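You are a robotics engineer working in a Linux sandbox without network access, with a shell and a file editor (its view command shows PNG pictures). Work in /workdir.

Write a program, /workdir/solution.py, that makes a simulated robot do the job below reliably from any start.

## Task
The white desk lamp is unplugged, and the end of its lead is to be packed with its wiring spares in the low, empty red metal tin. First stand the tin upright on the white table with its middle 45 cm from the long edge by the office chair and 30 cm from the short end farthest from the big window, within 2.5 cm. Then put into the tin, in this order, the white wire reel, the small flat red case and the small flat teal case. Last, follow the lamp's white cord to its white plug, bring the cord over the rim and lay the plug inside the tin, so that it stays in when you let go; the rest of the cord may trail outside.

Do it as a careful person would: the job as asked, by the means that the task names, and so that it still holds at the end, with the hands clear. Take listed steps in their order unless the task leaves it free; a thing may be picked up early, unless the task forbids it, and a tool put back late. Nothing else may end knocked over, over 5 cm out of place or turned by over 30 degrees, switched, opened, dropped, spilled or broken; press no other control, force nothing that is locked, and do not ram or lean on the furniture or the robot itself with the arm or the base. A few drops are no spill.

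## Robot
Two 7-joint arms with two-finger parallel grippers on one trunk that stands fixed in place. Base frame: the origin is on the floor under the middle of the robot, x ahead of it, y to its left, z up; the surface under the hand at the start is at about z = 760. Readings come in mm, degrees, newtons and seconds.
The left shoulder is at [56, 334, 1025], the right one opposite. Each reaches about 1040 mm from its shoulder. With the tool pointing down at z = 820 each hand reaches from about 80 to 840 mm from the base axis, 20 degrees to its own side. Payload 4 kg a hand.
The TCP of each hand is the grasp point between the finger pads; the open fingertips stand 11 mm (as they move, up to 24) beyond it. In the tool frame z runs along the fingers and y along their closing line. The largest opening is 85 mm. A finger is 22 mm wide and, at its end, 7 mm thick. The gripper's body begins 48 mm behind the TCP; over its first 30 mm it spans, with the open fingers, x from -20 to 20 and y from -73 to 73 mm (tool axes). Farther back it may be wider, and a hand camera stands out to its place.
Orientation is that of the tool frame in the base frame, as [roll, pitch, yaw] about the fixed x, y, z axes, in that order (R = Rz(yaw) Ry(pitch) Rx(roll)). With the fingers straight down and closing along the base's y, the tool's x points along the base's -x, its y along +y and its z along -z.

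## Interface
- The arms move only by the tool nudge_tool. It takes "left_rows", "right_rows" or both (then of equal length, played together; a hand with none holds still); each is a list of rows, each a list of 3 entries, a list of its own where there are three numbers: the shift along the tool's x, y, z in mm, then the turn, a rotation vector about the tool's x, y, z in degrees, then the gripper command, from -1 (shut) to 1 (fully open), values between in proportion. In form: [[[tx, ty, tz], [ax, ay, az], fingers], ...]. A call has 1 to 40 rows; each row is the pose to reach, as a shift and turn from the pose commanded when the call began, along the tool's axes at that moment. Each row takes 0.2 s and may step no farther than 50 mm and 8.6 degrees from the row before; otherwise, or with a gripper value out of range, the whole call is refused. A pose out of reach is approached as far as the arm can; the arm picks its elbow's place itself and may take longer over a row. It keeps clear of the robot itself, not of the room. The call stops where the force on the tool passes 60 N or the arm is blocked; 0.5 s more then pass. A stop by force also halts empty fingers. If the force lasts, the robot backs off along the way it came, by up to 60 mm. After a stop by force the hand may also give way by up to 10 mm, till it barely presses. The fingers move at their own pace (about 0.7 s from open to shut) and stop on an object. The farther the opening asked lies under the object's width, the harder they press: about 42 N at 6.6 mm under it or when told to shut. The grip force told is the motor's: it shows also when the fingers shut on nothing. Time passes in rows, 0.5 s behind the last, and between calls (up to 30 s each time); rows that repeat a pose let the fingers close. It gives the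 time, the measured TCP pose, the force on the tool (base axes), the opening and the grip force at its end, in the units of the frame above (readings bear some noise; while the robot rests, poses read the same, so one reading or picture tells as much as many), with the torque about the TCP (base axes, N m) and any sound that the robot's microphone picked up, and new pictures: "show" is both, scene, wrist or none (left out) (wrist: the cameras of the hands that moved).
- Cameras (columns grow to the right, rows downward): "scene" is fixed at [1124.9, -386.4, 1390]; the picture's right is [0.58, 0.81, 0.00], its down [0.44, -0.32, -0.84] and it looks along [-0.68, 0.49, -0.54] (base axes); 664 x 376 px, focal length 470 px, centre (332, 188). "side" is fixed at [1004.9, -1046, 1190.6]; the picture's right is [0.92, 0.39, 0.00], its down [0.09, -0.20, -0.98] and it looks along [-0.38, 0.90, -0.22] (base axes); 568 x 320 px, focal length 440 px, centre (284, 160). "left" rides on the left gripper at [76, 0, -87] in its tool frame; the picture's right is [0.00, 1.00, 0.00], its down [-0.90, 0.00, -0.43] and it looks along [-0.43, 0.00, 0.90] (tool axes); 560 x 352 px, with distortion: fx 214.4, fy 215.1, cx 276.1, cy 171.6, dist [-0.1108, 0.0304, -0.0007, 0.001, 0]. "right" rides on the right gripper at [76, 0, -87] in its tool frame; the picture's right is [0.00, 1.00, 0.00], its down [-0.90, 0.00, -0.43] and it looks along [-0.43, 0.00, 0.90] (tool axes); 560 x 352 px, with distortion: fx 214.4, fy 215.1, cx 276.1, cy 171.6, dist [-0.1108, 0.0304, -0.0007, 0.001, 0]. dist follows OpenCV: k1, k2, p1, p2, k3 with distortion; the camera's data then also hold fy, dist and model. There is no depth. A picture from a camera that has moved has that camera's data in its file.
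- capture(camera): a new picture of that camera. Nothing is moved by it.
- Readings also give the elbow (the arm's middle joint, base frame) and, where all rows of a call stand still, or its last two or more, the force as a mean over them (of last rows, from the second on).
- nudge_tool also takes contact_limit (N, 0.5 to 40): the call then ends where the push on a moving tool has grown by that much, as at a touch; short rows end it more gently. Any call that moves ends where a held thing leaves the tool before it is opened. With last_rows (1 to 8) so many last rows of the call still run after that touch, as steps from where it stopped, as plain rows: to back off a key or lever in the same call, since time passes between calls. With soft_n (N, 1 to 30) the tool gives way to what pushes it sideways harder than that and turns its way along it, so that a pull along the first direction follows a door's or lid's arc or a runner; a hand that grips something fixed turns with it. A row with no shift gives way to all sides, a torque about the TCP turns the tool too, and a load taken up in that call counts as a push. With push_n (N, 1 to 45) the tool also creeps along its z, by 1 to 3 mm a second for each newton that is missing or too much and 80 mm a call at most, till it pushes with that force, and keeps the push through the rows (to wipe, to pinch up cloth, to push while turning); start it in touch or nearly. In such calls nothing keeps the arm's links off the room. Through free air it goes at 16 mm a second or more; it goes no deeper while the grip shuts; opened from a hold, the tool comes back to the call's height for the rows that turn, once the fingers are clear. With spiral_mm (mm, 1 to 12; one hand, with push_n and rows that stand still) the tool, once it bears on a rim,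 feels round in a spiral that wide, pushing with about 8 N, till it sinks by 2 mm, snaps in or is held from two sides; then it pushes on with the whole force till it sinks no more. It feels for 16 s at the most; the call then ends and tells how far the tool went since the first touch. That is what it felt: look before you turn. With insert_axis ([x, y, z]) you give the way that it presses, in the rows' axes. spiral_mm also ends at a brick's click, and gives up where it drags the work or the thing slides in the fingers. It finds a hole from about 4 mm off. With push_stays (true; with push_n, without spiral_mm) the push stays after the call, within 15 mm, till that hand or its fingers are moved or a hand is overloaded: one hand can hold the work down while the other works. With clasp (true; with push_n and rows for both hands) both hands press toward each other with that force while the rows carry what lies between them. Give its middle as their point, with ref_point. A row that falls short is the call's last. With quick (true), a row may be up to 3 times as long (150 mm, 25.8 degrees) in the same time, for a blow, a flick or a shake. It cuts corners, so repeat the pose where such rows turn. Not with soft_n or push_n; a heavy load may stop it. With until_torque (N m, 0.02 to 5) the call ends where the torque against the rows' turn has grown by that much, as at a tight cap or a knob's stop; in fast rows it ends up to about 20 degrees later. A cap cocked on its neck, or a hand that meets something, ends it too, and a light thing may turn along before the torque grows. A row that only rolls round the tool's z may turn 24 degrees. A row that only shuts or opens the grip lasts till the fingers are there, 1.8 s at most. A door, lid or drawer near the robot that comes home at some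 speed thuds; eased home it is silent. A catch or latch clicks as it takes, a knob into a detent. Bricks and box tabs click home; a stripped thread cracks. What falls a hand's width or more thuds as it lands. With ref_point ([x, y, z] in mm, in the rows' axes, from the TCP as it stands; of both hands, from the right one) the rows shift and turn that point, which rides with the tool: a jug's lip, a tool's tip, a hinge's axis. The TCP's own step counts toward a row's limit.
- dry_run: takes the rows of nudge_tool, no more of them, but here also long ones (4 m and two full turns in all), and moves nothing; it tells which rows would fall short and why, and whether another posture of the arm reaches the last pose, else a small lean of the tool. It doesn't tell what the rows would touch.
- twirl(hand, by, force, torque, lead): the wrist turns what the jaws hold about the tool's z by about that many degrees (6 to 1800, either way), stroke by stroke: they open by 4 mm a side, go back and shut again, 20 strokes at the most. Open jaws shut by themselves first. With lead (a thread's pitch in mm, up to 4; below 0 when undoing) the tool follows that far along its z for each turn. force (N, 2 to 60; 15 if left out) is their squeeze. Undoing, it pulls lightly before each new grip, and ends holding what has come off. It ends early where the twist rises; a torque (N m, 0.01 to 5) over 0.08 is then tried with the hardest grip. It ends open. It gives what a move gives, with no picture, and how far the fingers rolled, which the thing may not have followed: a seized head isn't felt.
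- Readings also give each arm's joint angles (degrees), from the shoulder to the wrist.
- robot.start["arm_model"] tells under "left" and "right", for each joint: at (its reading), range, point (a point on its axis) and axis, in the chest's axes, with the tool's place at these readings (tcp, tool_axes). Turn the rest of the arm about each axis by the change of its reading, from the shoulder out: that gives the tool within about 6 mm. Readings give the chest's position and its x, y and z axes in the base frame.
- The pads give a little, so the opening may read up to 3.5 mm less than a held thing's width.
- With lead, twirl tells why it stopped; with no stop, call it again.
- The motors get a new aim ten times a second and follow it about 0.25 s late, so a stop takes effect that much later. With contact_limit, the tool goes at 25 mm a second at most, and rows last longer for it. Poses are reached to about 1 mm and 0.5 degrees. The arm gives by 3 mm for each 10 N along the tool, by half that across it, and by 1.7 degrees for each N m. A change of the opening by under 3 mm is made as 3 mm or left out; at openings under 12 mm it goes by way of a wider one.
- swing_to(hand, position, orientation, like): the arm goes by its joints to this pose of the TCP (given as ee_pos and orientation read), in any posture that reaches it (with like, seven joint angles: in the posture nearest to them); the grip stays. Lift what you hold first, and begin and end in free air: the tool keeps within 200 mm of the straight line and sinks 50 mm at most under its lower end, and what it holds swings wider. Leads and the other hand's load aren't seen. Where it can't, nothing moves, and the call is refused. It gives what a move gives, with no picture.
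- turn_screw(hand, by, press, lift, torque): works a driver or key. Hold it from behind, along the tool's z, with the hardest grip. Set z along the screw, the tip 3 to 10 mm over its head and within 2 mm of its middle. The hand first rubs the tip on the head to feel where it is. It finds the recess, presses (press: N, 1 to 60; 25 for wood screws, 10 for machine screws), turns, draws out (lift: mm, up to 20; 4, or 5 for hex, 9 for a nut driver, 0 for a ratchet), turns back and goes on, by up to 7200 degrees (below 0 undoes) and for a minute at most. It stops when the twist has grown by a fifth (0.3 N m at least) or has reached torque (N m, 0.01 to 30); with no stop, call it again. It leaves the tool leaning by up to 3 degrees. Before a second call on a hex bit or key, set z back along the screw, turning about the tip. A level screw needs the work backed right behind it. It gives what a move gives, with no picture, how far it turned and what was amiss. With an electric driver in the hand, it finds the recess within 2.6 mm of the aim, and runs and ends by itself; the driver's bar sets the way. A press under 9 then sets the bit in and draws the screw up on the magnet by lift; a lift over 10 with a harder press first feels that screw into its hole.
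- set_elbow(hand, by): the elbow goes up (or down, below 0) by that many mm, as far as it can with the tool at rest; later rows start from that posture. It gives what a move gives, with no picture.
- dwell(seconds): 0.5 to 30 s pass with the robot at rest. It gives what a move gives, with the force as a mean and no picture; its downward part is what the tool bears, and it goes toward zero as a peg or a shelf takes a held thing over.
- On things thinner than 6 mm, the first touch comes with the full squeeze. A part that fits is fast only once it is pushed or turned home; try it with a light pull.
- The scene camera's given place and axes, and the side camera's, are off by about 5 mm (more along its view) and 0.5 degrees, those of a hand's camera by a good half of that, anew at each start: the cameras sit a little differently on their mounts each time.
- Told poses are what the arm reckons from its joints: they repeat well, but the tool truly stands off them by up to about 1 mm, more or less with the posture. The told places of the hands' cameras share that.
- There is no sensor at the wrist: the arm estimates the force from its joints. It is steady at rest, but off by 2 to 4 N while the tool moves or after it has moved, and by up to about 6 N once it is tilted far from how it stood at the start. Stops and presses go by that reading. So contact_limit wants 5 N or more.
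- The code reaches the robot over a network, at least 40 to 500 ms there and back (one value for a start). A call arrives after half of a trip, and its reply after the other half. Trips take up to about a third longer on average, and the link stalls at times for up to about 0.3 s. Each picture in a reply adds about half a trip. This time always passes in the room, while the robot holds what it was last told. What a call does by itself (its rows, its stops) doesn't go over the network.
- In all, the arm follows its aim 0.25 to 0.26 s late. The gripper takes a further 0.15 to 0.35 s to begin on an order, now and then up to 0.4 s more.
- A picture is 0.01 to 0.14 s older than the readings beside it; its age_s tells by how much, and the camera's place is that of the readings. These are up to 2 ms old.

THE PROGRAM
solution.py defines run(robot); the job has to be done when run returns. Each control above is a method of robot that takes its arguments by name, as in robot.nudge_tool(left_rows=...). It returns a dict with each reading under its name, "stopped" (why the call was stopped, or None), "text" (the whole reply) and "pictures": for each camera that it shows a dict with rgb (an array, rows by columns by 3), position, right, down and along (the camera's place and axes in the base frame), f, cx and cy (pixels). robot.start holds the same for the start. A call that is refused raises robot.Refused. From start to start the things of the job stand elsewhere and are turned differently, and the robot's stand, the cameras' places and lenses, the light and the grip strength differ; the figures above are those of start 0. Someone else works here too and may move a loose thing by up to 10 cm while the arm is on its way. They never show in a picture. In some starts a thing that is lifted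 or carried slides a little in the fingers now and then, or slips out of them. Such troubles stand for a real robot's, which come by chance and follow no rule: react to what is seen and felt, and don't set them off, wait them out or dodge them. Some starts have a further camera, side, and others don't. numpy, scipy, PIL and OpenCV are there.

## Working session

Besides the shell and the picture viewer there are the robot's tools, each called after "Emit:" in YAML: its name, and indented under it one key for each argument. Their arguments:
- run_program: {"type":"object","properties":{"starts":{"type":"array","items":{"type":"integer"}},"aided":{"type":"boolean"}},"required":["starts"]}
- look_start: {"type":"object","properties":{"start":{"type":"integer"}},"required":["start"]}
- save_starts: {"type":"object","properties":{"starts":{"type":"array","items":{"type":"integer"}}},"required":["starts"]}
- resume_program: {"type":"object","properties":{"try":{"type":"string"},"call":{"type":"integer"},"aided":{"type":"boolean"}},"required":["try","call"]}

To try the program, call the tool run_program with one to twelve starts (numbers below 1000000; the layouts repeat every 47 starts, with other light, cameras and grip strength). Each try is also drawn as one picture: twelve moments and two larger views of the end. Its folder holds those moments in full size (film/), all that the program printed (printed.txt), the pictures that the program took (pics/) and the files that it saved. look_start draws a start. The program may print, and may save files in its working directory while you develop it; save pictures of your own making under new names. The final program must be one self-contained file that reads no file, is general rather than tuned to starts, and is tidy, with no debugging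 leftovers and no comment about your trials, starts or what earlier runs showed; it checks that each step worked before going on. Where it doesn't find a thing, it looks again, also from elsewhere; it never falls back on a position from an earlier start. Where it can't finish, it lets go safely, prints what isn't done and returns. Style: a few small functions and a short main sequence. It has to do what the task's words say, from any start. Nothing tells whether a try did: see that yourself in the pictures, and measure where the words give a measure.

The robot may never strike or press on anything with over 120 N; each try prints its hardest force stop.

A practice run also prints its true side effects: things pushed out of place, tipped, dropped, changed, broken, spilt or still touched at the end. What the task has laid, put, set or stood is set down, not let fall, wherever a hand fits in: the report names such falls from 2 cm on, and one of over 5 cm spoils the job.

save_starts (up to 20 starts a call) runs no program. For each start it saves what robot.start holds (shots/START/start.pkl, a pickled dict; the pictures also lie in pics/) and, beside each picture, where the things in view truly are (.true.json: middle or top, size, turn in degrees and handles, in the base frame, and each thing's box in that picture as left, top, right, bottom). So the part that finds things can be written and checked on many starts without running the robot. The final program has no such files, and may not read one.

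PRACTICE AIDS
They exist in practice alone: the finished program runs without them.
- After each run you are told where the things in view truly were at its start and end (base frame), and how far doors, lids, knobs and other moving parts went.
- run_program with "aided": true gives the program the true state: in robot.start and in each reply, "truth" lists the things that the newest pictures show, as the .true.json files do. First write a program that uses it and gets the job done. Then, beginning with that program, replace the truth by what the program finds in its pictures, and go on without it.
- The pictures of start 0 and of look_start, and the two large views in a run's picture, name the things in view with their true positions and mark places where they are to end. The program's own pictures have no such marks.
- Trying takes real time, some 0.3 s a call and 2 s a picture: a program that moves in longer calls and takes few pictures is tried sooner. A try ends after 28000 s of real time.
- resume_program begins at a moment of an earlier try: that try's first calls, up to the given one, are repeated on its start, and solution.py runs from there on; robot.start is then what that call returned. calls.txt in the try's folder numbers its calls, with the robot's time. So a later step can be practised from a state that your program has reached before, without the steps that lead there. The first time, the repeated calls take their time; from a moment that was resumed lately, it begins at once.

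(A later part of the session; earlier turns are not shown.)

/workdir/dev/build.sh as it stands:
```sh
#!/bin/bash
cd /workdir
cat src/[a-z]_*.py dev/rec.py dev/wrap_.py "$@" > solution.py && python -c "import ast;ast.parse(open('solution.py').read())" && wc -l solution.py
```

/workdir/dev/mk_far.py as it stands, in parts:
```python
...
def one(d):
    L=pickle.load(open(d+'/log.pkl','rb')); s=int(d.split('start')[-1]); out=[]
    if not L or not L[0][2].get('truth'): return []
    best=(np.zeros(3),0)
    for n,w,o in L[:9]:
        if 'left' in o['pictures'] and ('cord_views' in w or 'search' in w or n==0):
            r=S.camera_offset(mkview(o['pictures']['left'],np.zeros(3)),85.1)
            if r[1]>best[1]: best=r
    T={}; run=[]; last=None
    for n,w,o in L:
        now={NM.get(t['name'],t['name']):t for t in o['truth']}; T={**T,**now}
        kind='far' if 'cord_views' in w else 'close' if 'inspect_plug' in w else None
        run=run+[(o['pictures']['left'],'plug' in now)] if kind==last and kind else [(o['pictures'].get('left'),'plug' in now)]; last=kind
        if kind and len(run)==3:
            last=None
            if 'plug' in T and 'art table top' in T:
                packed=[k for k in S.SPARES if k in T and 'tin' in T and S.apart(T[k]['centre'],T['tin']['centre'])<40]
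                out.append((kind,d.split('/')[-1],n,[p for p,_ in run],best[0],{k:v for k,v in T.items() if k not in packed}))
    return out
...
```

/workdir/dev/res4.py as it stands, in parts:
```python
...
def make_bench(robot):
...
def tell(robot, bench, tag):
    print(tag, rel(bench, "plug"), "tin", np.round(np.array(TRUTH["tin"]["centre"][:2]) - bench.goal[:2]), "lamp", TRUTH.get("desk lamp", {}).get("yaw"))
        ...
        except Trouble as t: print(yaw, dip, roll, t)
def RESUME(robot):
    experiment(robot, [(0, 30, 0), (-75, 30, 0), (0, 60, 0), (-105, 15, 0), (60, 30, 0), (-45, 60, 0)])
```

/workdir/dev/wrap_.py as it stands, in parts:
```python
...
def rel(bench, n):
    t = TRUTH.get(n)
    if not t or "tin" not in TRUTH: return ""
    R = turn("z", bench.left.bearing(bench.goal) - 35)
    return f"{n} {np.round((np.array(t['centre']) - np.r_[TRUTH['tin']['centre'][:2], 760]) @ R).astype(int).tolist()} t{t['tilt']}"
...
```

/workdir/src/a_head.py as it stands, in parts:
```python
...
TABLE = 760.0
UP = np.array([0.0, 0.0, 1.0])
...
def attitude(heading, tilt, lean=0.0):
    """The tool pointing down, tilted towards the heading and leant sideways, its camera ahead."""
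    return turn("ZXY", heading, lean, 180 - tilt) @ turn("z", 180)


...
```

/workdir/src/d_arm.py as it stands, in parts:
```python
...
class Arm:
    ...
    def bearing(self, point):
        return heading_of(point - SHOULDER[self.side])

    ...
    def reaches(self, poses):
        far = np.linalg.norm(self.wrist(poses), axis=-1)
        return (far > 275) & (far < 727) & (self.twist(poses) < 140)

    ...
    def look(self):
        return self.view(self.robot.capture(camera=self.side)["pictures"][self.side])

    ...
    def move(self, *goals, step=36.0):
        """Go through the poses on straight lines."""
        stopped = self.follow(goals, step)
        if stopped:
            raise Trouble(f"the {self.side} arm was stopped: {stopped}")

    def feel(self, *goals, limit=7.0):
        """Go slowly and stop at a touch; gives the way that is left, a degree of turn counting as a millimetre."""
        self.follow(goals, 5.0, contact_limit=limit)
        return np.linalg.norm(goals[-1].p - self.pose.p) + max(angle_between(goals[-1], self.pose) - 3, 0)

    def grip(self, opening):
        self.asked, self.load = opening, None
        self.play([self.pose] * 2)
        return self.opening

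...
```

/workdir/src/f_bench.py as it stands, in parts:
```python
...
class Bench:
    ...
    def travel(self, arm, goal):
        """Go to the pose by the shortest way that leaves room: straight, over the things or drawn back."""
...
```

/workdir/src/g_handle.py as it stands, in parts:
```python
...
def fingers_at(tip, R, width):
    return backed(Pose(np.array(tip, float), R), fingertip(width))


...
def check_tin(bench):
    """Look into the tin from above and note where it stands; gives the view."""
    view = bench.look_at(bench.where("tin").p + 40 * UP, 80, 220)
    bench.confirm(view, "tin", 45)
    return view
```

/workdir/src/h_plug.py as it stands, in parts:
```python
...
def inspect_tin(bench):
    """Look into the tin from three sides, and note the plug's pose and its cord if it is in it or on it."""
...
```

View /workdir/tmp/a.png

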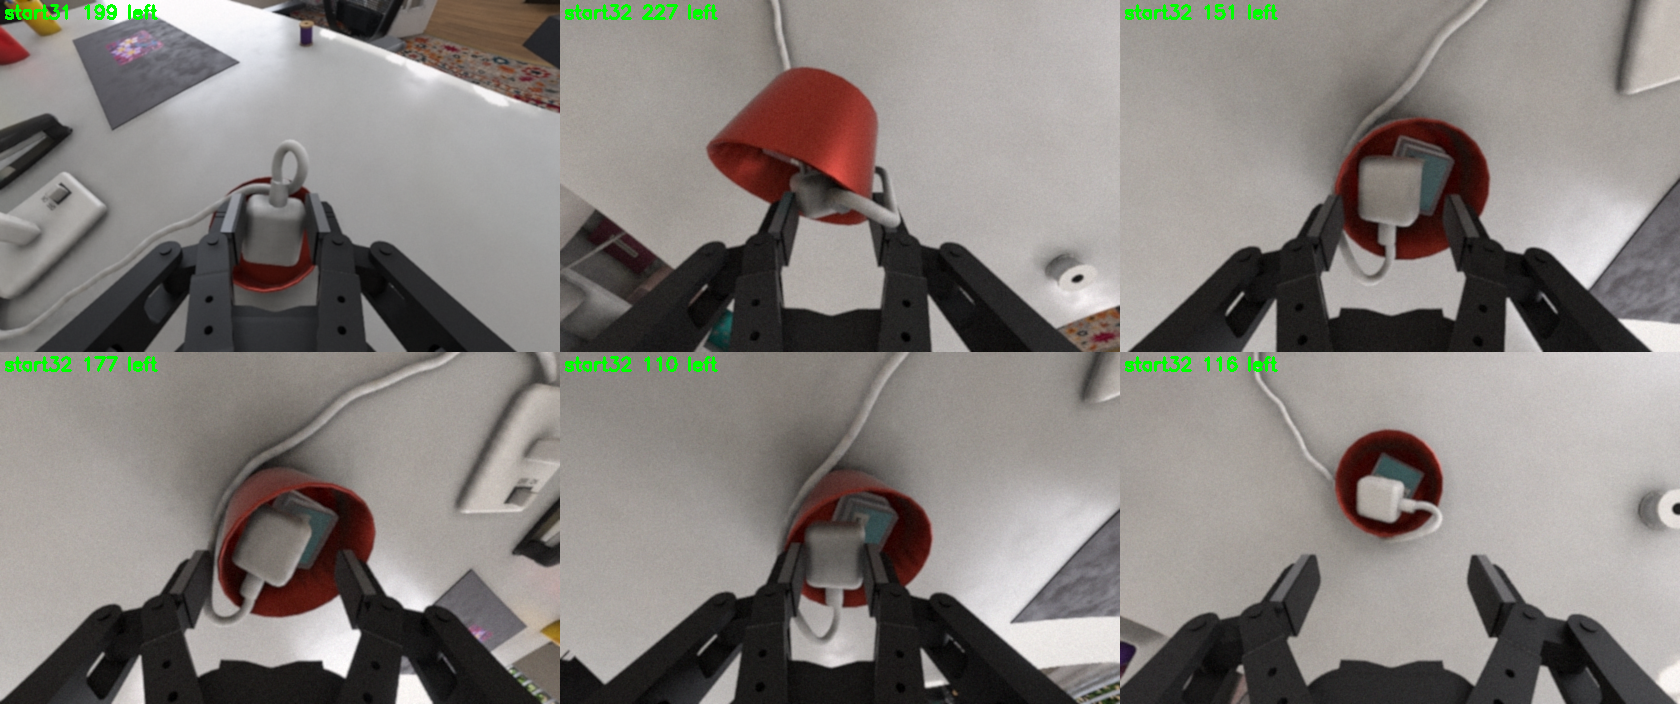

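```bash
cd /workdir/dev; cat t35.py; cat common.py
```

```text
from t34 import *
def plan2(f):
    run,n,T,pose,cord=f; b=bench2(T); b.left=S.Arm(Rb,'left'); b.right=S.Arm(Rb,'right'); b.things={'tin':S.upright(b.goal,0),'plug':pose}; b.cord=cord; b.packed=list(S.SPARES); b.layings=0
    at=((pose.p-b.table.p)@b.table.R)[:2].round().astype(int).tolist(); t0=time.process_time()
    if S.apart(pose.p,b.goal)<75: return ''
    p=S.plan_laying(b); t1=time.process_time()
    out=f"{run[-3:]} {t1-t0:.0f}s "+(f"{p.mark:.0f} c{p.grip.cost:.0f} z{p.target.p[2]-760:.0f} m{S.plug_middle(p.target)[2]-763:.0f} "+S.describe(b,p) if p else 'None')
    return out.replace('askew ','a').replace('tilt ','t').replace('lean ','l').replace('twist ','w').replace('BERTH yaw','|').replace('strain ','s')
if __name__=='__main__':
    F=pickle.load(open('fits.pkl','rb')); seen=set(); U=[]
    for f in F:
        k=(int(f[0].split('start')[-1])%47,tuple(np.round(f[3].R[2])))
        if k not in seen and S.apart(f[3].p,S.SHOULDER['left'])<850: seen.add(k); U.append(f)
    with Pool(4) as P: print('\n'.join(x for x in P.map(plan2,U) if x))
import numpy as np, cv2, json, pickle, glob, os
def load(s): return pickle.load(open(f'/workdir/shots/{s}/start.pkl','rb'))
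def truth(s):
    T={}
    for f in sorted(glob.glob(f'/workdir/shots/{s}/pics/*.true.json')):
        for t in json.load(open(f))['things']: T.setdefault(t['name'],t)
    return T
def sheet(ims,cols,path):
    h=max(i.shape[0] for i in ims); w=max(i.shape[1] for i in ims)
    rows=(len(ims)+cols-1)//cols
    S=np.zeros((rows*h,cols*w,3),np.uint8)
    for k,i in enumerate(ims):
        if i.ndim==2: i=np.dstack([i]*3)
        S[k//cols*h:k//cols*h+i.shape[0],k%cols*w:k%cols*w+i.shape[1]]=i
    cv2.imwrite(path,S[:,:,::-1])
def lab(im,t):
    im=np.ascontiguousarray(im).copy(); cv2.putText(im,str(t),(4,18),0,0.6,(0,255,0),2); return im
def project(c,P):
    P=np.asarray(P,float); d=P-np.asarray(c['position'])
    z=d@np.asarray(c['along']); x=(d@np.asarray(c['right']))/z; y=(d@np.asarray(c['down']))/z
    if c.get('dist') is not None:
        k1,k2,p1,p2,k3=c['dist']; r=x*x+y*y; g=1+k1*r+k2*r*r+k3*r**3
        x,y=x*g+2*p1*x*y+p2*(r+2*x*x), y*g+p1*(r+2*y*y)+2*p2*x*y
    return np.stack([c['cx']+c['f']*x,c['cy']+c.get('fy',c['f'])*y],-1)
def ray(c,px):
    px=np.asarray(px,float)
    x0=(px[...,0]-c['cx'])/c['f']; y0=(px[...,1]-c['cy'])/c.get('fy',c['f']); x,y=x0,y0
    if c.get('dist') is not None:
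        k1,k2,p1,p2,k3=c['dist']
        for _ in range(20):
            r=x*x+y*y; g=1+k1*r+k2*r*r+k3*r**3
            x,y=(x0-2*p1*x*y-p2*(r+2*x*x))/g,(y0-p1*(r+2*y*y)-2*p2*x*y)/g
    return x[...,None]*np.asarray(c['right'])+y[...,None]*np.asarray(c['down'])+np.asarray(c['along'])
def onz(c,px,z):
    d=ray(c,px); p=np.asarray(c['position']); return p+d*((z-p[2])/d[...,2])[...,None]
U=np.array([1,-1,0])/2**.5; V=np.array([1,1,0])/2**.5; Z=np.array([0,0,1.])
def rect(c,corner,z=760,u=(-100,1000),v=(-100,1100),s=2):
    uu,vv=np.meshgrid(np.arange(u[0],u[1],s),np.arange(v[1],v[0],-s))
    P=np.array([corner[0],corner[1],z])+uu[...,None]*U+vv[...,None]*V
    m=project(c,P).astype(np.float32)
    m[((P-c['position'])@c['along'])<=0]=-10
    return cv2.remap(c['rgb'],m[...,0],m[...,1],cv2.INTER_LINEAR)
def tri(obs):
    A=np.zeros((3,3));b=np.zeros(3)
    for c,px,off in obs:
        d=ray(c,px);d/=np.linalg.norm(d);M=np.eye(3)-np.outer(d,d);A+=M;b+=M@(np.asarray(c['position'])-off)
    return np.linalg.solve(A,b)
def corner_of(s):
    T=truth(s)
    if 'art table top' in T: return np.array(T['art table top']['top'])-919*U-300*V
    return None
def T2B(corner,p):
    p=np.asarray(p,float); return np.array([corner[0],corner[1],0])+p[...,0:1]*U+p[...,1:2]*V+p[...,2:3]*Z
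def drawbox(im,c,corner,b,col=(0,255,0),k=1):
    P=np.array([[b[0][i],b[1][j],b[2][l]] for i in (0,1) for j in (0,1) for l in (0,1)],float)
    q=project(c,T2B(corner,P))*k
    for i in range(8):
        for j in range(i):
            if bin(i^j).count('1')==1: cv2.line(im,tuple(int(x) for x in q[i]),tuple(int(x) for x in q[j]),col,1,cv2.LINE_AA)
def crop(c,P,half=40,size=400):
    q=project(c,P); k=size/(2*half)
    M=np.array([[k,0,size/2-k*q[0]],[0,k,size/2-k*q[1]]])
    return cv2.warpAffine(c['rgb'],M,(size,size),flags=cv2.INTER_CUBIC),M
```

```bash
cd /workdir/dev; cat t34.py; grep -l "fits.pkl" *.py; cat t33.py 2>/dev/null | head -40; python -c "import matplotlib" 2>&1
```

```text
from t32 import *
w=open('wrap_.py').read(); exec(w[w.index('def describe'):],S.__dict__)
class Rb: start={}
X=[x for x in D if x[0]=='close']
def fitall(x):
    kind,run,n,pics,off,T=x; b=bench2(T); views=[mkview(p,off) for p in pics]; c=np.array(T['plug']['centre'])
    if not all(np.isfinite(S.sample(v.maps['grey'],v.project(c))) and np.linalg.norm(v.project(c)-[276,150])<130 for v in views[1:]): return None
    pose,s=S.fit_plug(views,c+[0,0,8])
    return (run,n,T,pose,S.cord_points(views,pose)) if np.linalg.norm(pose.p-9.5*pose.R[:,2]-c)<6 else None
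def plan(f):
    run,n,T,pose,cord=f; b=bench2(T); b.left=S.Arm(Rb,'left'); b.right=S.Arm(Rb,'right'); b.things={'tin':S.upright(b.goal,0),'plug':pose}; b.cord=cord; b.packed=list(S.SPARES)
    at=((pose.p-b.table.p)@b.table.R)[:2].round().astype(int).tolist(); t0=time.process_time()
    if S.apart(pose.p,b.goal)<75: return f"{run[-4:]} {at} on goal"
    p=S.plan_laying(b); t1=time.process_time(); out=f"{run[-4:]} {at} {t1-t0:.0f}s "+(f"{p.mark:.0f} z{p.target.p[2]-760:.0f} "+S.describe(b,p) if p else 'None')
    if p is None or (p.mark<-32 and S.apart(pose.p,S.SHOULDER['left'])>850):
        p=S.plan_move(b,'plug',[g._replace(hold=g.entry) for g in S.plug_grips(b)],S.plug_spots(b,pose),[b.left])
        out=out[:24]+' FETCH '+(f"{p.mark:.0f} c{p.grip.cost:.0f} "+S.describe(b,p) if p else 'None')
    return out.replace('askew ','a').replace('tilt ','t').replace('lean ','l').replace('twist ','w').replace('BERTH yaw','|').replace('strain ','s')
if __name__=='__main__':
  with Pool(4) as P:
    if not os.path.exists('fits.pkl'): pickle.dump([f for f in P.map(fitall,X) if f],open('fits.pkl','wb'))
    F=pickle.load(open('fits.pkl','rb')); seen=set(); U=[]
    for f in F:
        k=(int(f[0].split('start')[-1])%47,tuple(np.round(f[3].p/60)),tuple(np.round(f[3].R[2]*1.5)))
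        if k not in seen: seen.add(k); U.append(f)
    U=[f for f in U if eval(sys.argv[1],{'y':((f[3].p-bench2(f[2]).table.p)@bench2(f[2]).table.R)[1]})]
    print('\n'.join(P.map(plan,U)))
t34.py
t35.py
from t32 import *
X=[x for x in D if x[0]=='far']; ims=[]
for i in eval(sys.argv[1]):
    kind,run,n,pics,off,T=X[i]; b=bench2(T); views=[mkview(p,off) for p in pics]; c=np.array(T['plug']['centre'])
    bare=[S.bare_table(b,v) for v in views]; sh=[v for v in bare if np.isfinite(S.sample(v.maps['grey'],v.project(c)))]
    pose,s=S.fit_plug(sh,c+[0,0,8]); print(i,len(sh),round(s,2),[round(float(S.plug_score([v],c)(pose.p[None],pose.R[None],.5)[0]),2) for v in sh])
    for v in views:
        ims+=[lab(draw(v,None,c,200,60),i),draw(v,pose,c,200,60)]
sheet(ims,6,'../tmp/a.png')
Traceback (most recent call last):
  File "<string>", line 1, in <module>
    import matplotlib
ModuleNotFoundError: No module named 'matplotlib'
```

View /workdir/tmp/a.png

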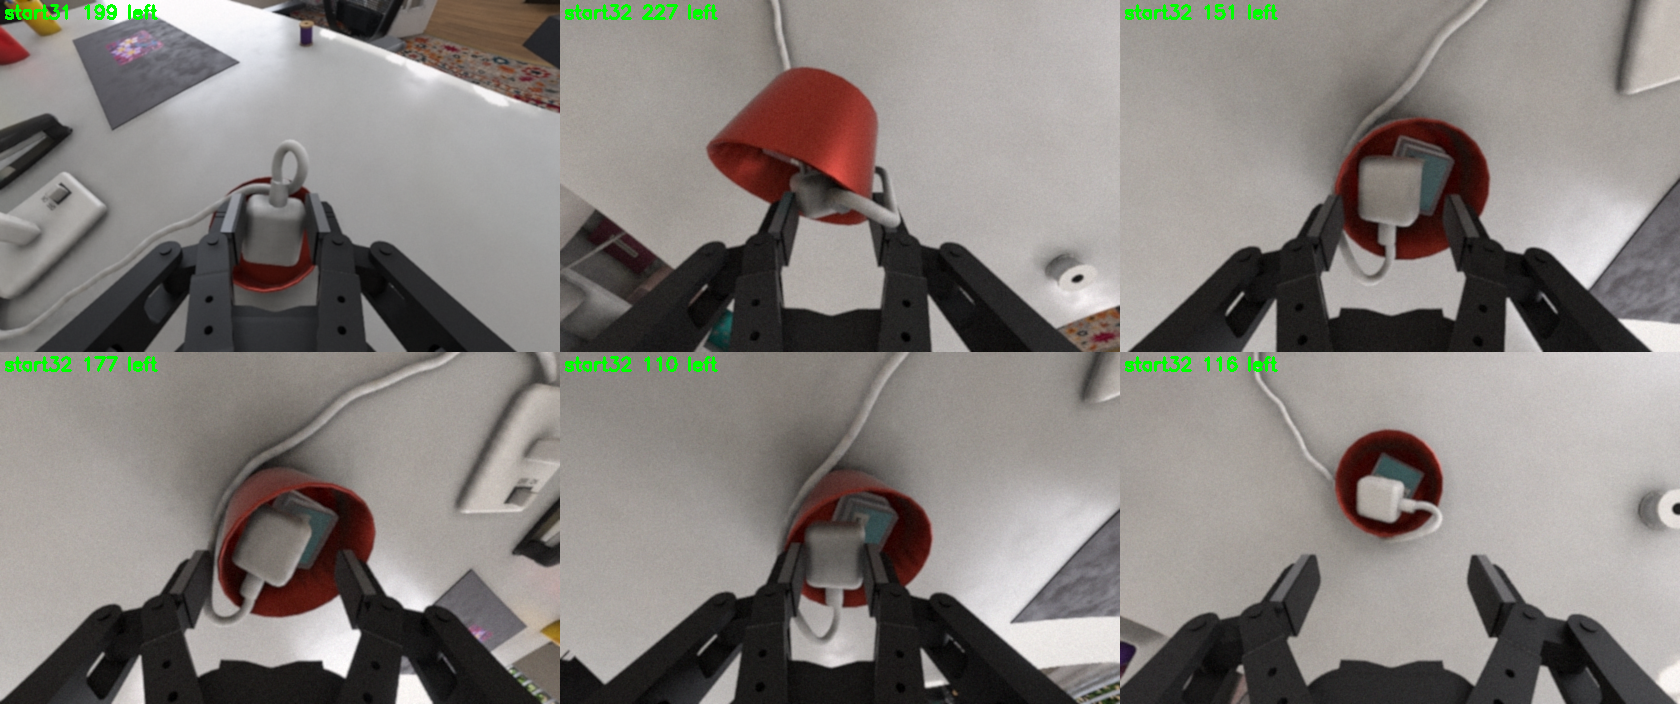

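```bash
cd /workdir/dev; python - <<'E'
s=open('mkfits.py').read()
s=s.replace("    for n,w,o in L:\n","""    rd={}; cur=None
    for l in open(d+'/notes.txt'):
        m=re.match(r'\\d+ \\S* l t \\S+ (\\[.*?\\]) (\\[.*?\\]) F .*? w (\\S+)',l)
        if m: cur={'left_ee_pos':eval(m[1]),'left_orientation':eval(m[2]),'left_grip_width':float(m[3])}
        if re.match(r'\\d+ pic',l): rd[int(l.split()[0])]=cur
    for n,w,o in L:
""").replace("arm.reading=o;","arm.reading=o if n==0 else rd[n];")
open('mkfits.py','w').write(s)
E
time python mkfits.py '01[3456]*' 2>&1 | tail -3; python t40.py
```

```text
72
real	0m56.815s
user	1m48.719s
sys	0m2.285s
```

View /workdir/tmp/a.png

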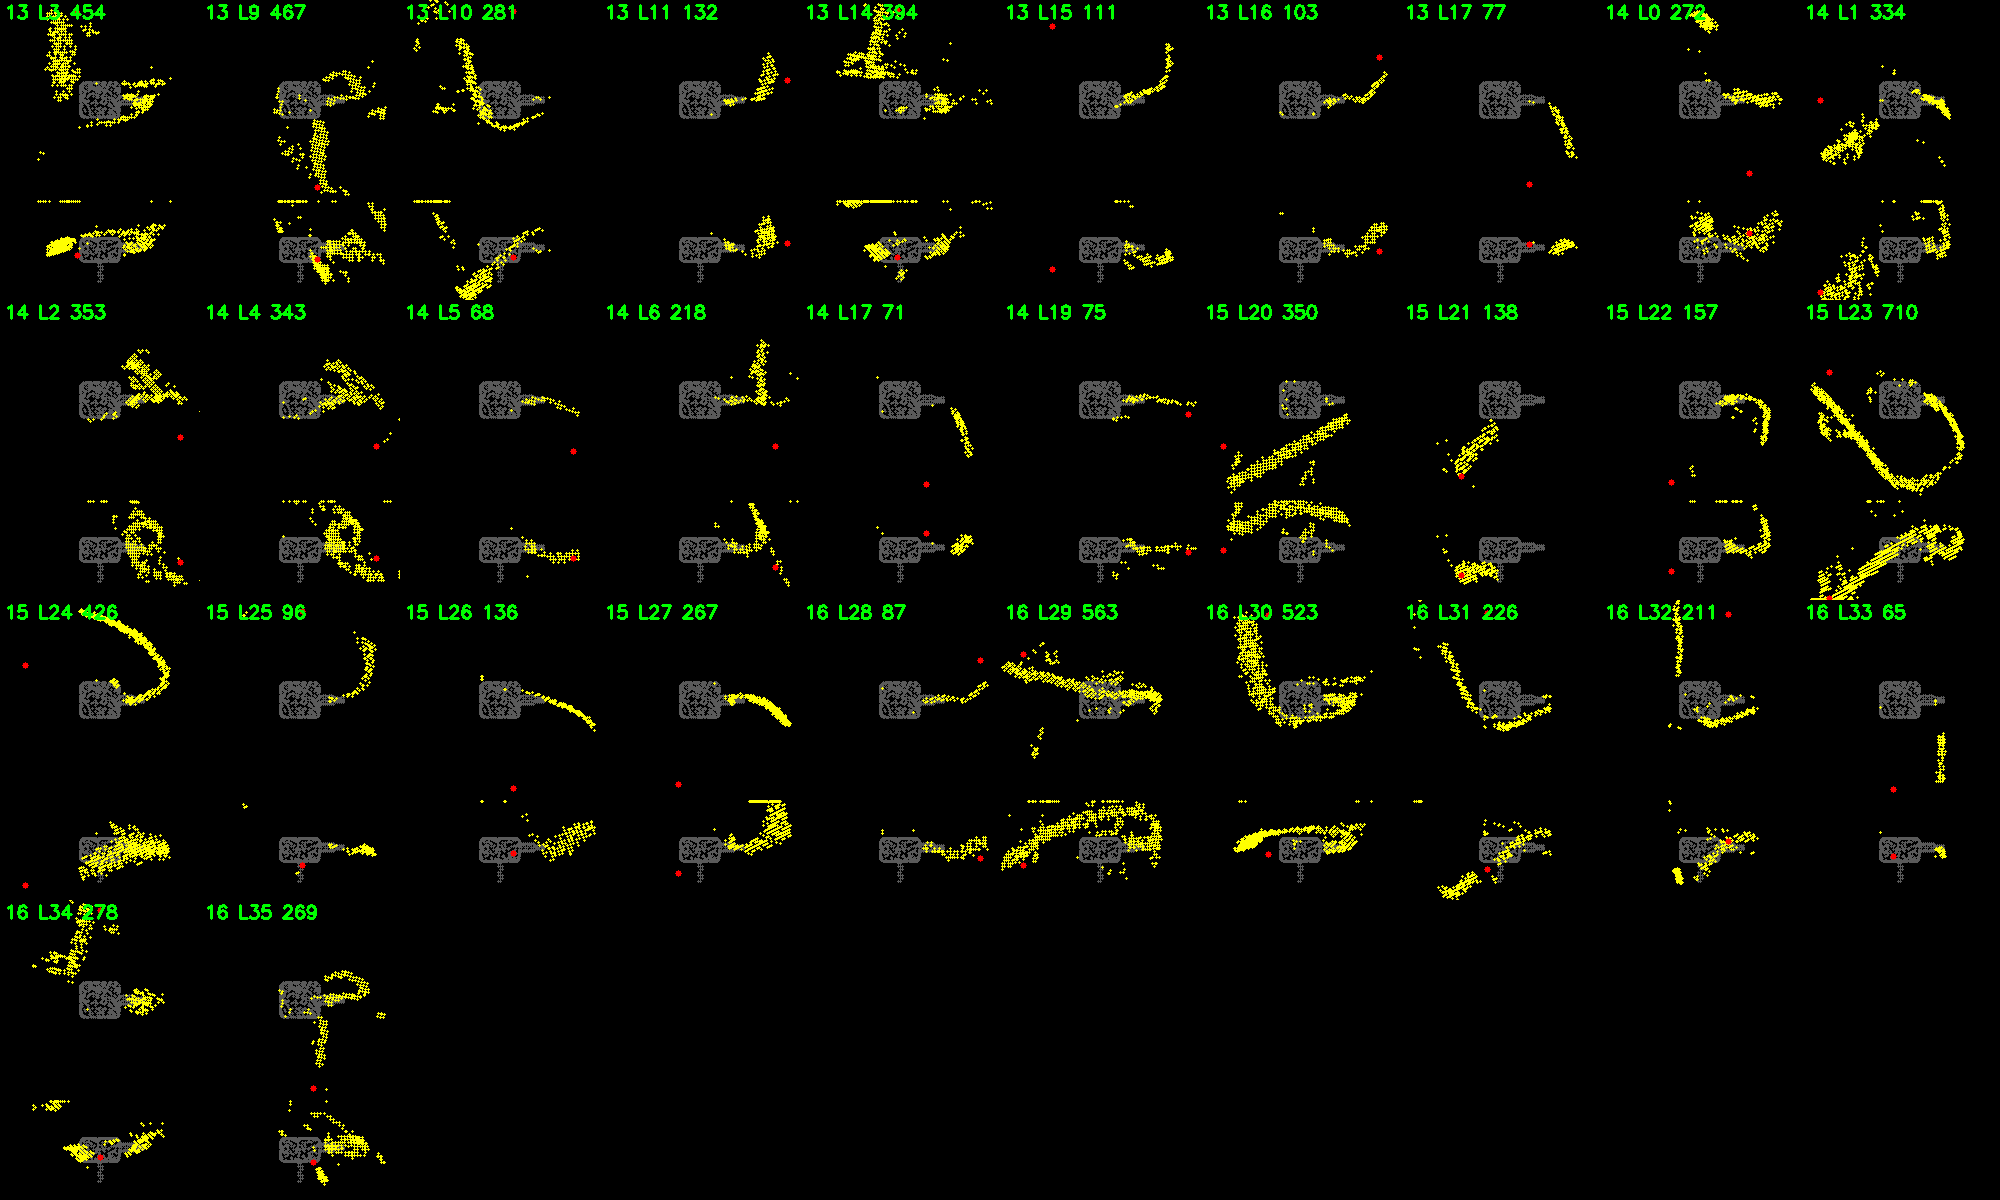

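```bash
cd /workdir; for s in 016_start28 016_start30 016_start31 016_start33 016_start35 015_start20 015_start26 016_start34; do echo $s $(grep -E 'pic.*inspect_tin' runs/$s/notes.txt | tail -1 | cut -d' ' -f1); done
python - <<'E'
s=open('/workdir/dev/res4.py').read()
s=s[:s.index('def RESUME')]
open('/workdir/dev/res_lib.py','w').write(s)
E
cat > dev/res5.py <<'E'
def tuck(bench, limit, back):
    arm, plug = bench.left, bench.things["plug"]
    spot = np.r_[(plug.p - back * plug.R[:, 0])[:2], TABLE]
    R = next(R for R in attitude(arm.bearing(spot), np.arange(10, 40)) if arm.reaches(fingers_at(spot + 130 * UP, R, 0)))
    bench.travel(arm, fingers_at(spot + 125 * UP, R, 0))
    arm.grip(0)
    arm.move(fingers_at(spot + (plug.p[2] - TABLE + 28) * UP, R, 0))
    short = arm.feel(fingers_at(spot + 48 * UP, R, 0), limit=limit)
    arm.look(); print("   pressed: tip at", round(48 + short), rel(bench, "plug"), arm.reading["left_ft_force"])
    arm.move(fingers_at(spot + 115 * UP, R, 0), step=10)
def RESUME(robot):
    bench = make_bench(robot); tell(robot, bench, "before")
    for limit, back in ((7, 5), (14, 5)):
        inspect_tin(bench); tuck(bench, limit, back); check_tin(bench); tell(robot, bench, f"after {limit}")
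E
dev/build.sh dev/res_lib.py dev/res5.py
```

```text
016_start28 168
016_start30 253
016_start31 358
016_start33 136
016_start35 267
015_start20 224
015_start26 260
016_start34 217
1500 solution.py
```

Emit:
resume_program:
  try: "016_start33"
  call: 136
  aided: true

```text
start 33: the program ran to its end; ended at 334 s after 45 calls; force stops 0; side effects: none; picture: runs/023_start33/film.png
truly, at the start (base frame, mm): scrap tin middle [589.0, 73.0, 790.0], turned 178.0 degrees; art table top top [1082.0, -473.0, 760.0], turned -45.0 degrees; wire reel middle [319.0, -63.0, 770.0], turned 134.0 degrees; clip case middle [390.0, -88.0, 767.0], turned -147.0 degrees; washer case middle [513.0, -162.0, 767.0], turned -104.0 degrees; desk lamp plug middle [683.0, 230.0, 779.0], turned 180.0 degrees
truly, at the end (base frame, mm): scrap tin middle [746.0, 74.0, 790.0], turned -170.0 degrees; art table top top [1082.0, -473.0, 760.0], turned -45.0 degrees; wire reel middle [751.0, 61.0, 774.0], turned 140.0 degrees; clip case middle [752.0, 63.0, 791.0], turned -147.0 degrees; washer case middle [755.0, 59.0, 807.0], turned -146.0 degrees; desk lamp plug middle [732.0, 90.0, 811.0], turned -144.0 degrees; desk lamp cord middle [898.0, 189.0, 780.0]; desk lamp head middle [979.0, 22.0, 1062.0], turned to -0.0 degrees (shut 0.0, open 70.0); desk lamp middle [1082.0, 75.0, 980.0], turned -45.0 degrees; desk lamp switch middle [1062.0, 41.0, 784.0], slid to 0.0 (shut 0.0, open 16.0)
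truly, parts that move: desk lamp head turns from 0 (shut) to 70 (open) degrees: -0 at the start, -0 to -0 on the way, -0 at the end; desk lamp switch slides from 0 (shut) to 16 (open) mm: 0 at the start, 0 to 0 on the way, 0 at the end
before plug [-21, -3, 52] t17 tin [0. 0.] lamp -45.0
   pressed: tip at 77 plug [-21, -3, 52] t16 [0.9, -1.7, 1.5]
after 7 plug [-21, -3, 52] t16 tin [0. 0.] lamp -45.0
   pressed: tip at 77 plug [-21, -3, 51] t15 [0.0, 0.5, 1.9]
after 14 plug [-21, -3, 51] t15 tin [0. 0.] lamp -45.0
```

Emit:
resume_program:
  try: "016_start28"
  call: 168
  aided: true

```text
start 28: the program crashed; ended at 378 s after 47 calls; force stops 0; side effects: none; picture: runs/024_start28/film.png
truly, at the start (base frame, mm): scrap tin middle [513.0, 191.0, 790.0], turned -43.0 degrees; wire reel middle [513.0, -185.0, 770.0], turned 156.0 degrees; clip case middle [556.0, 57.0, 767.0], turned -54.0 degrees; washer case middle [533.0, -264.0, 767.0], turned -122.0 degrees; desk lamp plug middle [667.0, 190.0, 781.0], turned 63.0 degrees
truly, at the end (base frame, mm): scrap tin middle [748.0, 25.0, 790.0], turned 0.0 degrees; wire reel middle [762.0, 23.0, 774.0], turned -168.0 degrees; clip case middle [760.0, 23.0, 791.0], turned -98.0 degrees; washer case middle [766.0, 25.0, 811.0], turned -91.0 degrees; desk lamp plug middle [728.0, 25.0, 801.0], turned 90.0 degrees; desk lamp cord middle [928.0, 128.0, 798.0]; desk lamp head middle [979.0, 23.0, 1062.0], turned to -0.0 degrees (shut 0.0, open 70.0); desk lamp middle [1082.0, 74.0, 980.0], turned -45.0 degrees; desk lamp switch middle [1062.0, 41.0, 784.0], slid to 0.0 (shut 0.0, open 16.0)
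truly, parts that move: desk lamp head turns from 0 (shut) to 70 (open) degrees: -0 at the start, -0 to -0 on the way, -0 at the end; desk lamp switch slides from 0 (shut) to 16 (open) mm: 0 at the start, 0 to 0 on the way, 0 at the end
before plug [-18, -7, 50] t15 tin [0. 0.] lamp -45.0
   pressed: tip at 64 plug [-15, -6, 42] t18 [-0.1, -1.3, 1.1]
after 7 plug [-18, -8, 50] t15 tin [-1. -1.] lamp -45.0
   pressed: tip at 62 plug [-20, -4, 40] t9 [-0.9, -1.1, 3.3]
Traceback (most recent call last):
  File "solution.py", line 1443, in run
    try: RESUME(robot) if RESUME else _run(robot)
         ~~~~~~^^^^^^^
  File "solution.py", line 1500, in RESUME
    inspect_tin(bench); tuck(bench, limit, back); check_tin(bench); tell(robot, bench, f"after {limit}")
                                                  ~~~~~~~~~^^^^^^^
  File "solution.py", line 1418, in g
    try: r = f(*a, **k)
             ~^^^^^^^^^
  File "solution.py", line 945, in check_tin
    bench.confirm(view, "tin", 45)
    ~~~~~~~~~~~~~^^^^^^^^^^^^^^^^^
  File "solution.py", line 791, in confirm
    raise Trouble(f"the {name} isn't as it was last seen")
<run_path>.Trouble: the tin isn't as it was last seen
```

Emit:
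resume_program:
  try: "016_start31"
  call: 201
  aided: true

```text
start 31: the program ran to its end; ended at 410 s after 44 calls; force stops 0; side effects: none; picture: runs/025_start31/film.png
truly, at the start (base frame, mm): scrap tin middle [742.0, 336.0, 790.0], turned 89.0 degrees; art table top top [1153.0, -403.0, 760.0], turned -45.0 degrees; wire reel middle [747.0, -272.0, 770.0], turned -145.0 degrees; clip case middle [702.0, -112.0, 767.0], turned -7.0 degrees; washer case middle [815.0, -121.0, 767.0], turned -91.0 degrees; desk lamp plug middle [962.0, 111.0, 779.0], turned 24.0 degrees
truly, at the end (base frame, mm): scrap tin middle [816.0, 146.0, 790.0], turned 70.0 degrees; art table top top [1153.0, -403.0, 760.0], turned -45.0 degrees; clip case middle [824.0, 136.0, 791.0], turned -141.0 degrees; washer case middle [828.0, 134.0, 805.0], turned -135.0 degrees; desk lamp plug middle [804.0, 167.0, 817.0], turned 44.0 degrees; desk lamp cord middle [952.0, 204.0, 808.0]; desk lamp head middle [1047.0, 67.0, 1062.0], turned to -0.0 degrees (shut 0.0, open 70.0); desk lamp middle [1135.0, 142.0, 980.0], turned -31.0 degrees
truly, parts that move: desk lamp head turns from 0 (shut) to 70 (open) degrees: -0 at the start, -0 to -0 on the way, -0 at the end; stapler arm turns from 0 (shut) to 9 (open) degrees: -0 at the start, -0 to -0 on the way, -0 at the end; desk lamp switch slides from 0 (shut) to 16 (open) mm: 0 at the start, 0 to 0 on the way, 0 at the end
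before plug [-23, 3, 74] t48 tin [0. 0.] lamp -31.0
   pressed: tip at 85 plug [-25, -4, 59] t14 [2.1, -0.4, 2.7]
after 7 plug [-22, 2, 66] t40 tin [-1.  0.] lamp -31.0
   pressed: tip at 78 plug [-24, 5, 54] t33 [-0.7, -0.7, -0.1]
after 14 plug [-24, 5, 57] t39 tin [-1.  1.] lamp -31.0
```

Emit:
resume_program:
  try: "016_start30"
  call: 175
  aided: true

```text
start 30: the program ran to its end; ended at 416 s after 40 calls; force stops 0; side effects: none; picture: runs/026_start30/film.png
truly, at the start (base frame, mm): scrap tin middle [649.0, -5.0, 790.0], turned 105.0 degrees; art table top top [1117.0, -438.0, 760.0], turned -45.0 degrees; wire reel middle [657.0, -350.0, 770.0], turned 149.0 degrees; clip case middle [423.0, 34.0, 767.0], turned -28.0 degrees; washer case middle [835.0, -99.0, 767.0], turned -19.0 degrees; desk lamp plug middle [1017.0, 498.0, 779.0], turned -85.0 degrees
truly, at the end (base frame, mm): scrap tin middle [811.0, 114.0, 790.0], turned 121.0 degrees; wire reel middle [820.0, 103.0, 774.0], turned 71.0 degrees; clip case middle [820.0, 104.0, 791.0], turned 39.0 degrees; washer case middle [821.0, 101.0, 806.0], turned 41.0 degrees; desk lamp plug middle [790.0, 126.0, 813.0], turned -52.0 degrees; desk lamp cord middle [930.0, 199.0, 805.0]; desk lamp head middle [1016.0, 48.0, 1062.0], turned to -0.0 degrees (shut 0.0, open 70.0); desk lamp middle [1113.0, 110.0, 980.0], turned -39.0 degrees; desk lamp switch middle [1097.0, 75.0, 784.0], slid to 0.0 (shut 0.0, open 16.0)
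truly, parts that move: desk lamp head turns from 0 (shut) to 70 (open) degrees: -0 at the start, -0 to -0 on the way, -0 at the end; desk lamp switch slides from 0 (shut) to 16 (open) mm: 0 at the start, 0 to 0 on the way, 0 at the end; stapler arm turns from 0 (shut) to 9 (open) degrees: -0 at the start, -0 to -0 on the way, -0 at the end
before plug [-21, -5, 57] t65 tin [0. 0.] lamp -39.0
   pressed: tip at 99 plug [-22, -9, 52] t49 [0.1, 1.8, 4.5]
after 7 plug [-22, -10, 53] t50 tin [19. -1.] lamp -39.0
   pressed: tip at 84 plug [-22, -9, 53] t49 [-0.2, -0.8, 1.6]
after 14 plug [-22, -9, 53] t49 tin [19. -1.] lamp -39.0
```

```bash
cd /workdir; wc -l src/*.py; cat src/a_head.py src/b_view.py
```

```text
   95 src/a_head.py
   99 src/b_view.py
   90 src/c_things.py
  180 src/c_zplug.py
  145 src/d_arm.py
   51 src/e_room.py
  150 src/f_bench.py
  136 src/g_handle.py
  168 src/h_plug.py
  263 src/i_job.py
 1377 total
"""Stand the red tin at its place, pack the reel and the two cases into it and lay the lamp's plug in."""
from collections import Counter, namedtuple
from copy import copy
from functools import partial
from itertools import product

import cv2
import numpy as np
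from scipy import ndimage
from scipy.spatial.transform import Rotation

TABLE = 760.0
UP = np.array([0.0, 0.0, 1.0])
SHOULDER = {"left": np.array([58.0, 334.0, 1025.0]), "right": np.array([58.0, -334.0, 1025.0])}
CAMERA = np.array([76.0, 0.0, -87.0])
Pose = namedtuple("Pose", "p R")


class Trouble(Exception):
    """A step went wrong; looking again and trying anew may mend it."""


# ---------------------------------------------------------------- geometry

def unit(v):
    return v / (np.linalg.norm(v, axis=-1, keepdims=True) + 1e-9)


def turn(axes, *angles):
    """The rotation by the angles about the axes; arrays of angles give arrays of rotations."""
    angles = np.stack(np.broadcast_arrays(*angles), -1)
    return Rotation.from_euler(axes, angles.reshape(-1, len(axes)), degrees=True).as_matrix().reshape(*angles.shape[:-1], 3, 3)


def wrap(angle):
    return (angle + 180) % 360 - 180


def heading_of(v):
    return np.degrees(np.arctan2(v[..., 1], v[..., 0]))


def apart(a, b):
    return float(np.hypot(a[0] - b[0], a[1] - b[1]))


def attitude(heading, tilt, lean=0.0):
    """The tool pointing down, tilted towards the heading and leant sideways, its camera ahead."""
    return turn("ZXY", heading, lean, 180 - tilt) @ turn("z", 180)


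def compose(a, b):
    return Pose(a.p + (a.R @ b.p[..., None])[..., 0], a.R @ b.R)


def inverse(a):
    return Pose(-a.R.T @ a.p, a.R.T)


def shifted(pose, by):
    return Pose(pose.p + by, pose.R)


def backed(pose, by):
    """The tool's pose drawn back along its fingers."""
    return shifted(pose, -by * pose.R[..., 2])


def upright(place, yaw):
    return Pose(np.array(place, float), turn("z", yaw))


def batch(poses):
    """Many poses as one, with arrays for its parts."""
    return Pose(*map(np.array, zip(*poses)))


def angle_between(a, b):
    return np.degrees(np.arccos(np.clip(((a.R * b.R).sum((-1, -2)) - 1) / 2, -1, 1)))


def between(a, b, step, angle):
    """Poses on the straight way from a to b, the last one being b."""
    spin = Rotation.from_matrix(a.R.T @ b.R).as_rotvec()
    count = int(max(np.linalg.norm(b.p - a.p) / step, np.degrees(np.linalg.norm(spin)) / angle)) + 1
    shares = np.arange(1, count + 1) / count
    turns = Rotation.from_rotvec(shares[:, None] * spin).as_matrix()
    return [Pose(a.p + (b.p - a.p) * s, a.R @ R) for s, R in zip(shares, turns)]


def path(start, goals, step, angle):
    poses = [start]
    for goal in goals:
        poses += between(poses[-1], goal, step, angle)
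    return poses[1:]

# ---------------------------------------------------------------- pictures

class View:
    """A hand camera's picture, as maps of brightness, red and teal in which the hand itself is blanked."""

    def __init__(self, picture, tool, opening, offset=np.zeros(3)):
        self.picture, self.tool = picture, tool
        self.eye = np.array(picture["position"]) + tool.R @ offset
        self.axes = np.array([picture["right"], picture["down"], picture["along"]])
        self.focal = np.array([picture["f"], picture.get("fy", picture["f"])])
        self.centre = np.array([picture["cx"], picture["cy"]])
        rgb = cv2.GaussianBlur(picture["rgb"].astype(np.float32), (0, 0), 0.7) + 8
        pale = rgb[(rgb.min(2) > 0.72 * rgb.max(2)) & (rgb.min(2) > 90) & (rgb.max(2) < 250)]
        tint = np.median(pale / pale.mean(1, keepdims=True), axis=0) if len(pale) else np.float32([1, 1, 1])
        red, green, blue = np.log(rgb / tint).transpose(2, 0, 1)
        self.hidden = self.hand_pixels(opening)
        self.grey = np.minimum(np.minimum(red, green), blue)
        self.maps = {"grey": self.grey, "red": np.clip(red - np.maximum(green, blue) - np.abs(green - blue) / 2, 0, 0.7),
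                     "teal": np.clip(np.minimum(green, blue) - red, 0, 0.5)}
        self.maps["pale"] = np.where(self.maps["red"] + self.maps["teal"] < 0.25, self.grey, np.float32(np.nan))
        self.hide(self.hidden)

    def hide(self, pixels):
        self.hidden = self.hidden | pixels
        self.maps = {name: np.where(self.hidden, np.float32(np.nan), image) for name, image in self.maps.items()}

    def without(self, tone, points):
        """A map in which the body spanned by the points is blanked."""
        image = self.maps[tone].copy()
        cv2.fillConvexPoly(image, self.hull(points), np.nan)
        return image

    def hull(self, points):
        return cv2.convexHull(np.clip(self.project(points), -3000, 3000).astype(np.int32))

    def bend(self, x, y):
        k1, k2, p1, p2, k3 = self.picture["dist"]
        r = x * x + y * y
        gain = 1 + r * (k1 + r * (k2 + r * k3))
        return x * gain + 2 * p1 * x * y + p2 * (r + 2 * x * x), y * gain + 2 * p2 * x * y + p1 * (r + 2 * y * y)

    def project(self, points):
        local = (points - self.eye) @ self.axes.T
        depth = np.maximum(local[..., 2], 1.0)
        return np.stack(self.bend(local[..., 0] / depth, local[..., 1] / depth), -1) * self.focal + self.centre

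    def on_plane(self, pixels, height):
        """Where the pixels' rays meet a level plane (behind the camera for rays that rise)."""
        seen = (pixels - self.centre) / self.focal
        true = seen
        for _ in range(20):
            true = true + seen - np.stack(self.bend(true[..., 0], true[..., 1]), -1)
        rays = true @ self.axes[:2] + self.axes[2]
        return self.eye + rays * (height - self.eye[2]) / rays[..., 2:]

    def hand_pixels(self, opening):
        tip, half = fingertip(opening), opening / 2
        pad = [(x, half + y, tip + z) for x in (-12.5, 12.5) for y, z in [(-1.5, 1.5), (9, 1.5), (12, -18), (12, -40), (-1.5, -40)]]
        link = [(x, y, z) for x in (-16, 18) for y, z in [(half - 5, tip - 43), (half + 26, tip - 46), (62, -76), (8, -76)]]
        palm = [(x, y, z) for x in (-30, 28) for y in (-30, 30) for z in (-58, -76)]
        mask = np.zeros(self.picture["rgb"].shape[:2], np.uint8)
        for part, jaw in product((pad, link, palm), (-1, 1)):
            cv2.fillConvexPoly(mask, self.hull(self.tool.p + np.array(part) * [1, jaw, 1] @ self.tool.R.T), 1)
        return mask > 0

    def millimetres(self, point):
        """The size of a pixel at a point."""
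        return np.linalg.norm(point - self.eye) / self.focal[0]


def sample(image, pixels):
    """The image's values at the pixels; NaN outside it."""
    flat = np.clip(pixels.reshape(-1, 2), -9, 9999).astype(np.float32)
    grid = np.pad(flat, [(0, -len(flat) % 1024), (0, 0)]).reshape(-1, 1024, 2)
    values = cv2.remap(image, grid, None, cv2.INTER_LINEAR, borderValue=np.nan)
    return values.ravel()[:len(flat)].reshape(pixels.shape[:-1])


def contrast(view, image, points, normals, gap):
    """By how much the image is higher just inside the edge points than just outside."""
    return sample(image, view.project(points - gap * normals)) - sample(image, view.project(points + gap * normals))


def refine(score, C, R, spread, shifts, spins, rounds=9, keep=1):
    """Improve a batch of poses by random steps that shrink; gives the best ones first."""
    random = np.random.default_rng(0)
    for size in np.geomspace(spread, 0.5, rounds):
        steps = size * random.random((len(C), 24, 1)) * (np.arange(24) > 0)[:, None]
        moves = steps * random.normal(size=(len(C), 24, len(shifts))) @ shifts
        twists = 0.05 * steps * random.normal(size=(len(C), 24, len(spins))) @ spins
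        C = (C[:, None] + moves).reshape(-1, 3)
        R = Rotation.from_rotvec(twists.reshape(-1, 3)).as_matrix() @ np.repeat(R, 24, axis=0)
        scores = score(C, R, size).reshape(-1, 24)
        order = np.argsort(-scores.max(1))[:max(keep, int(0.7 * len(scores)))]
        best = order * 24 + scores.argmax(1)[order]
        C, R, scores = C[best], R[best], scores.ravel()[best]
    return C, R, scores
```

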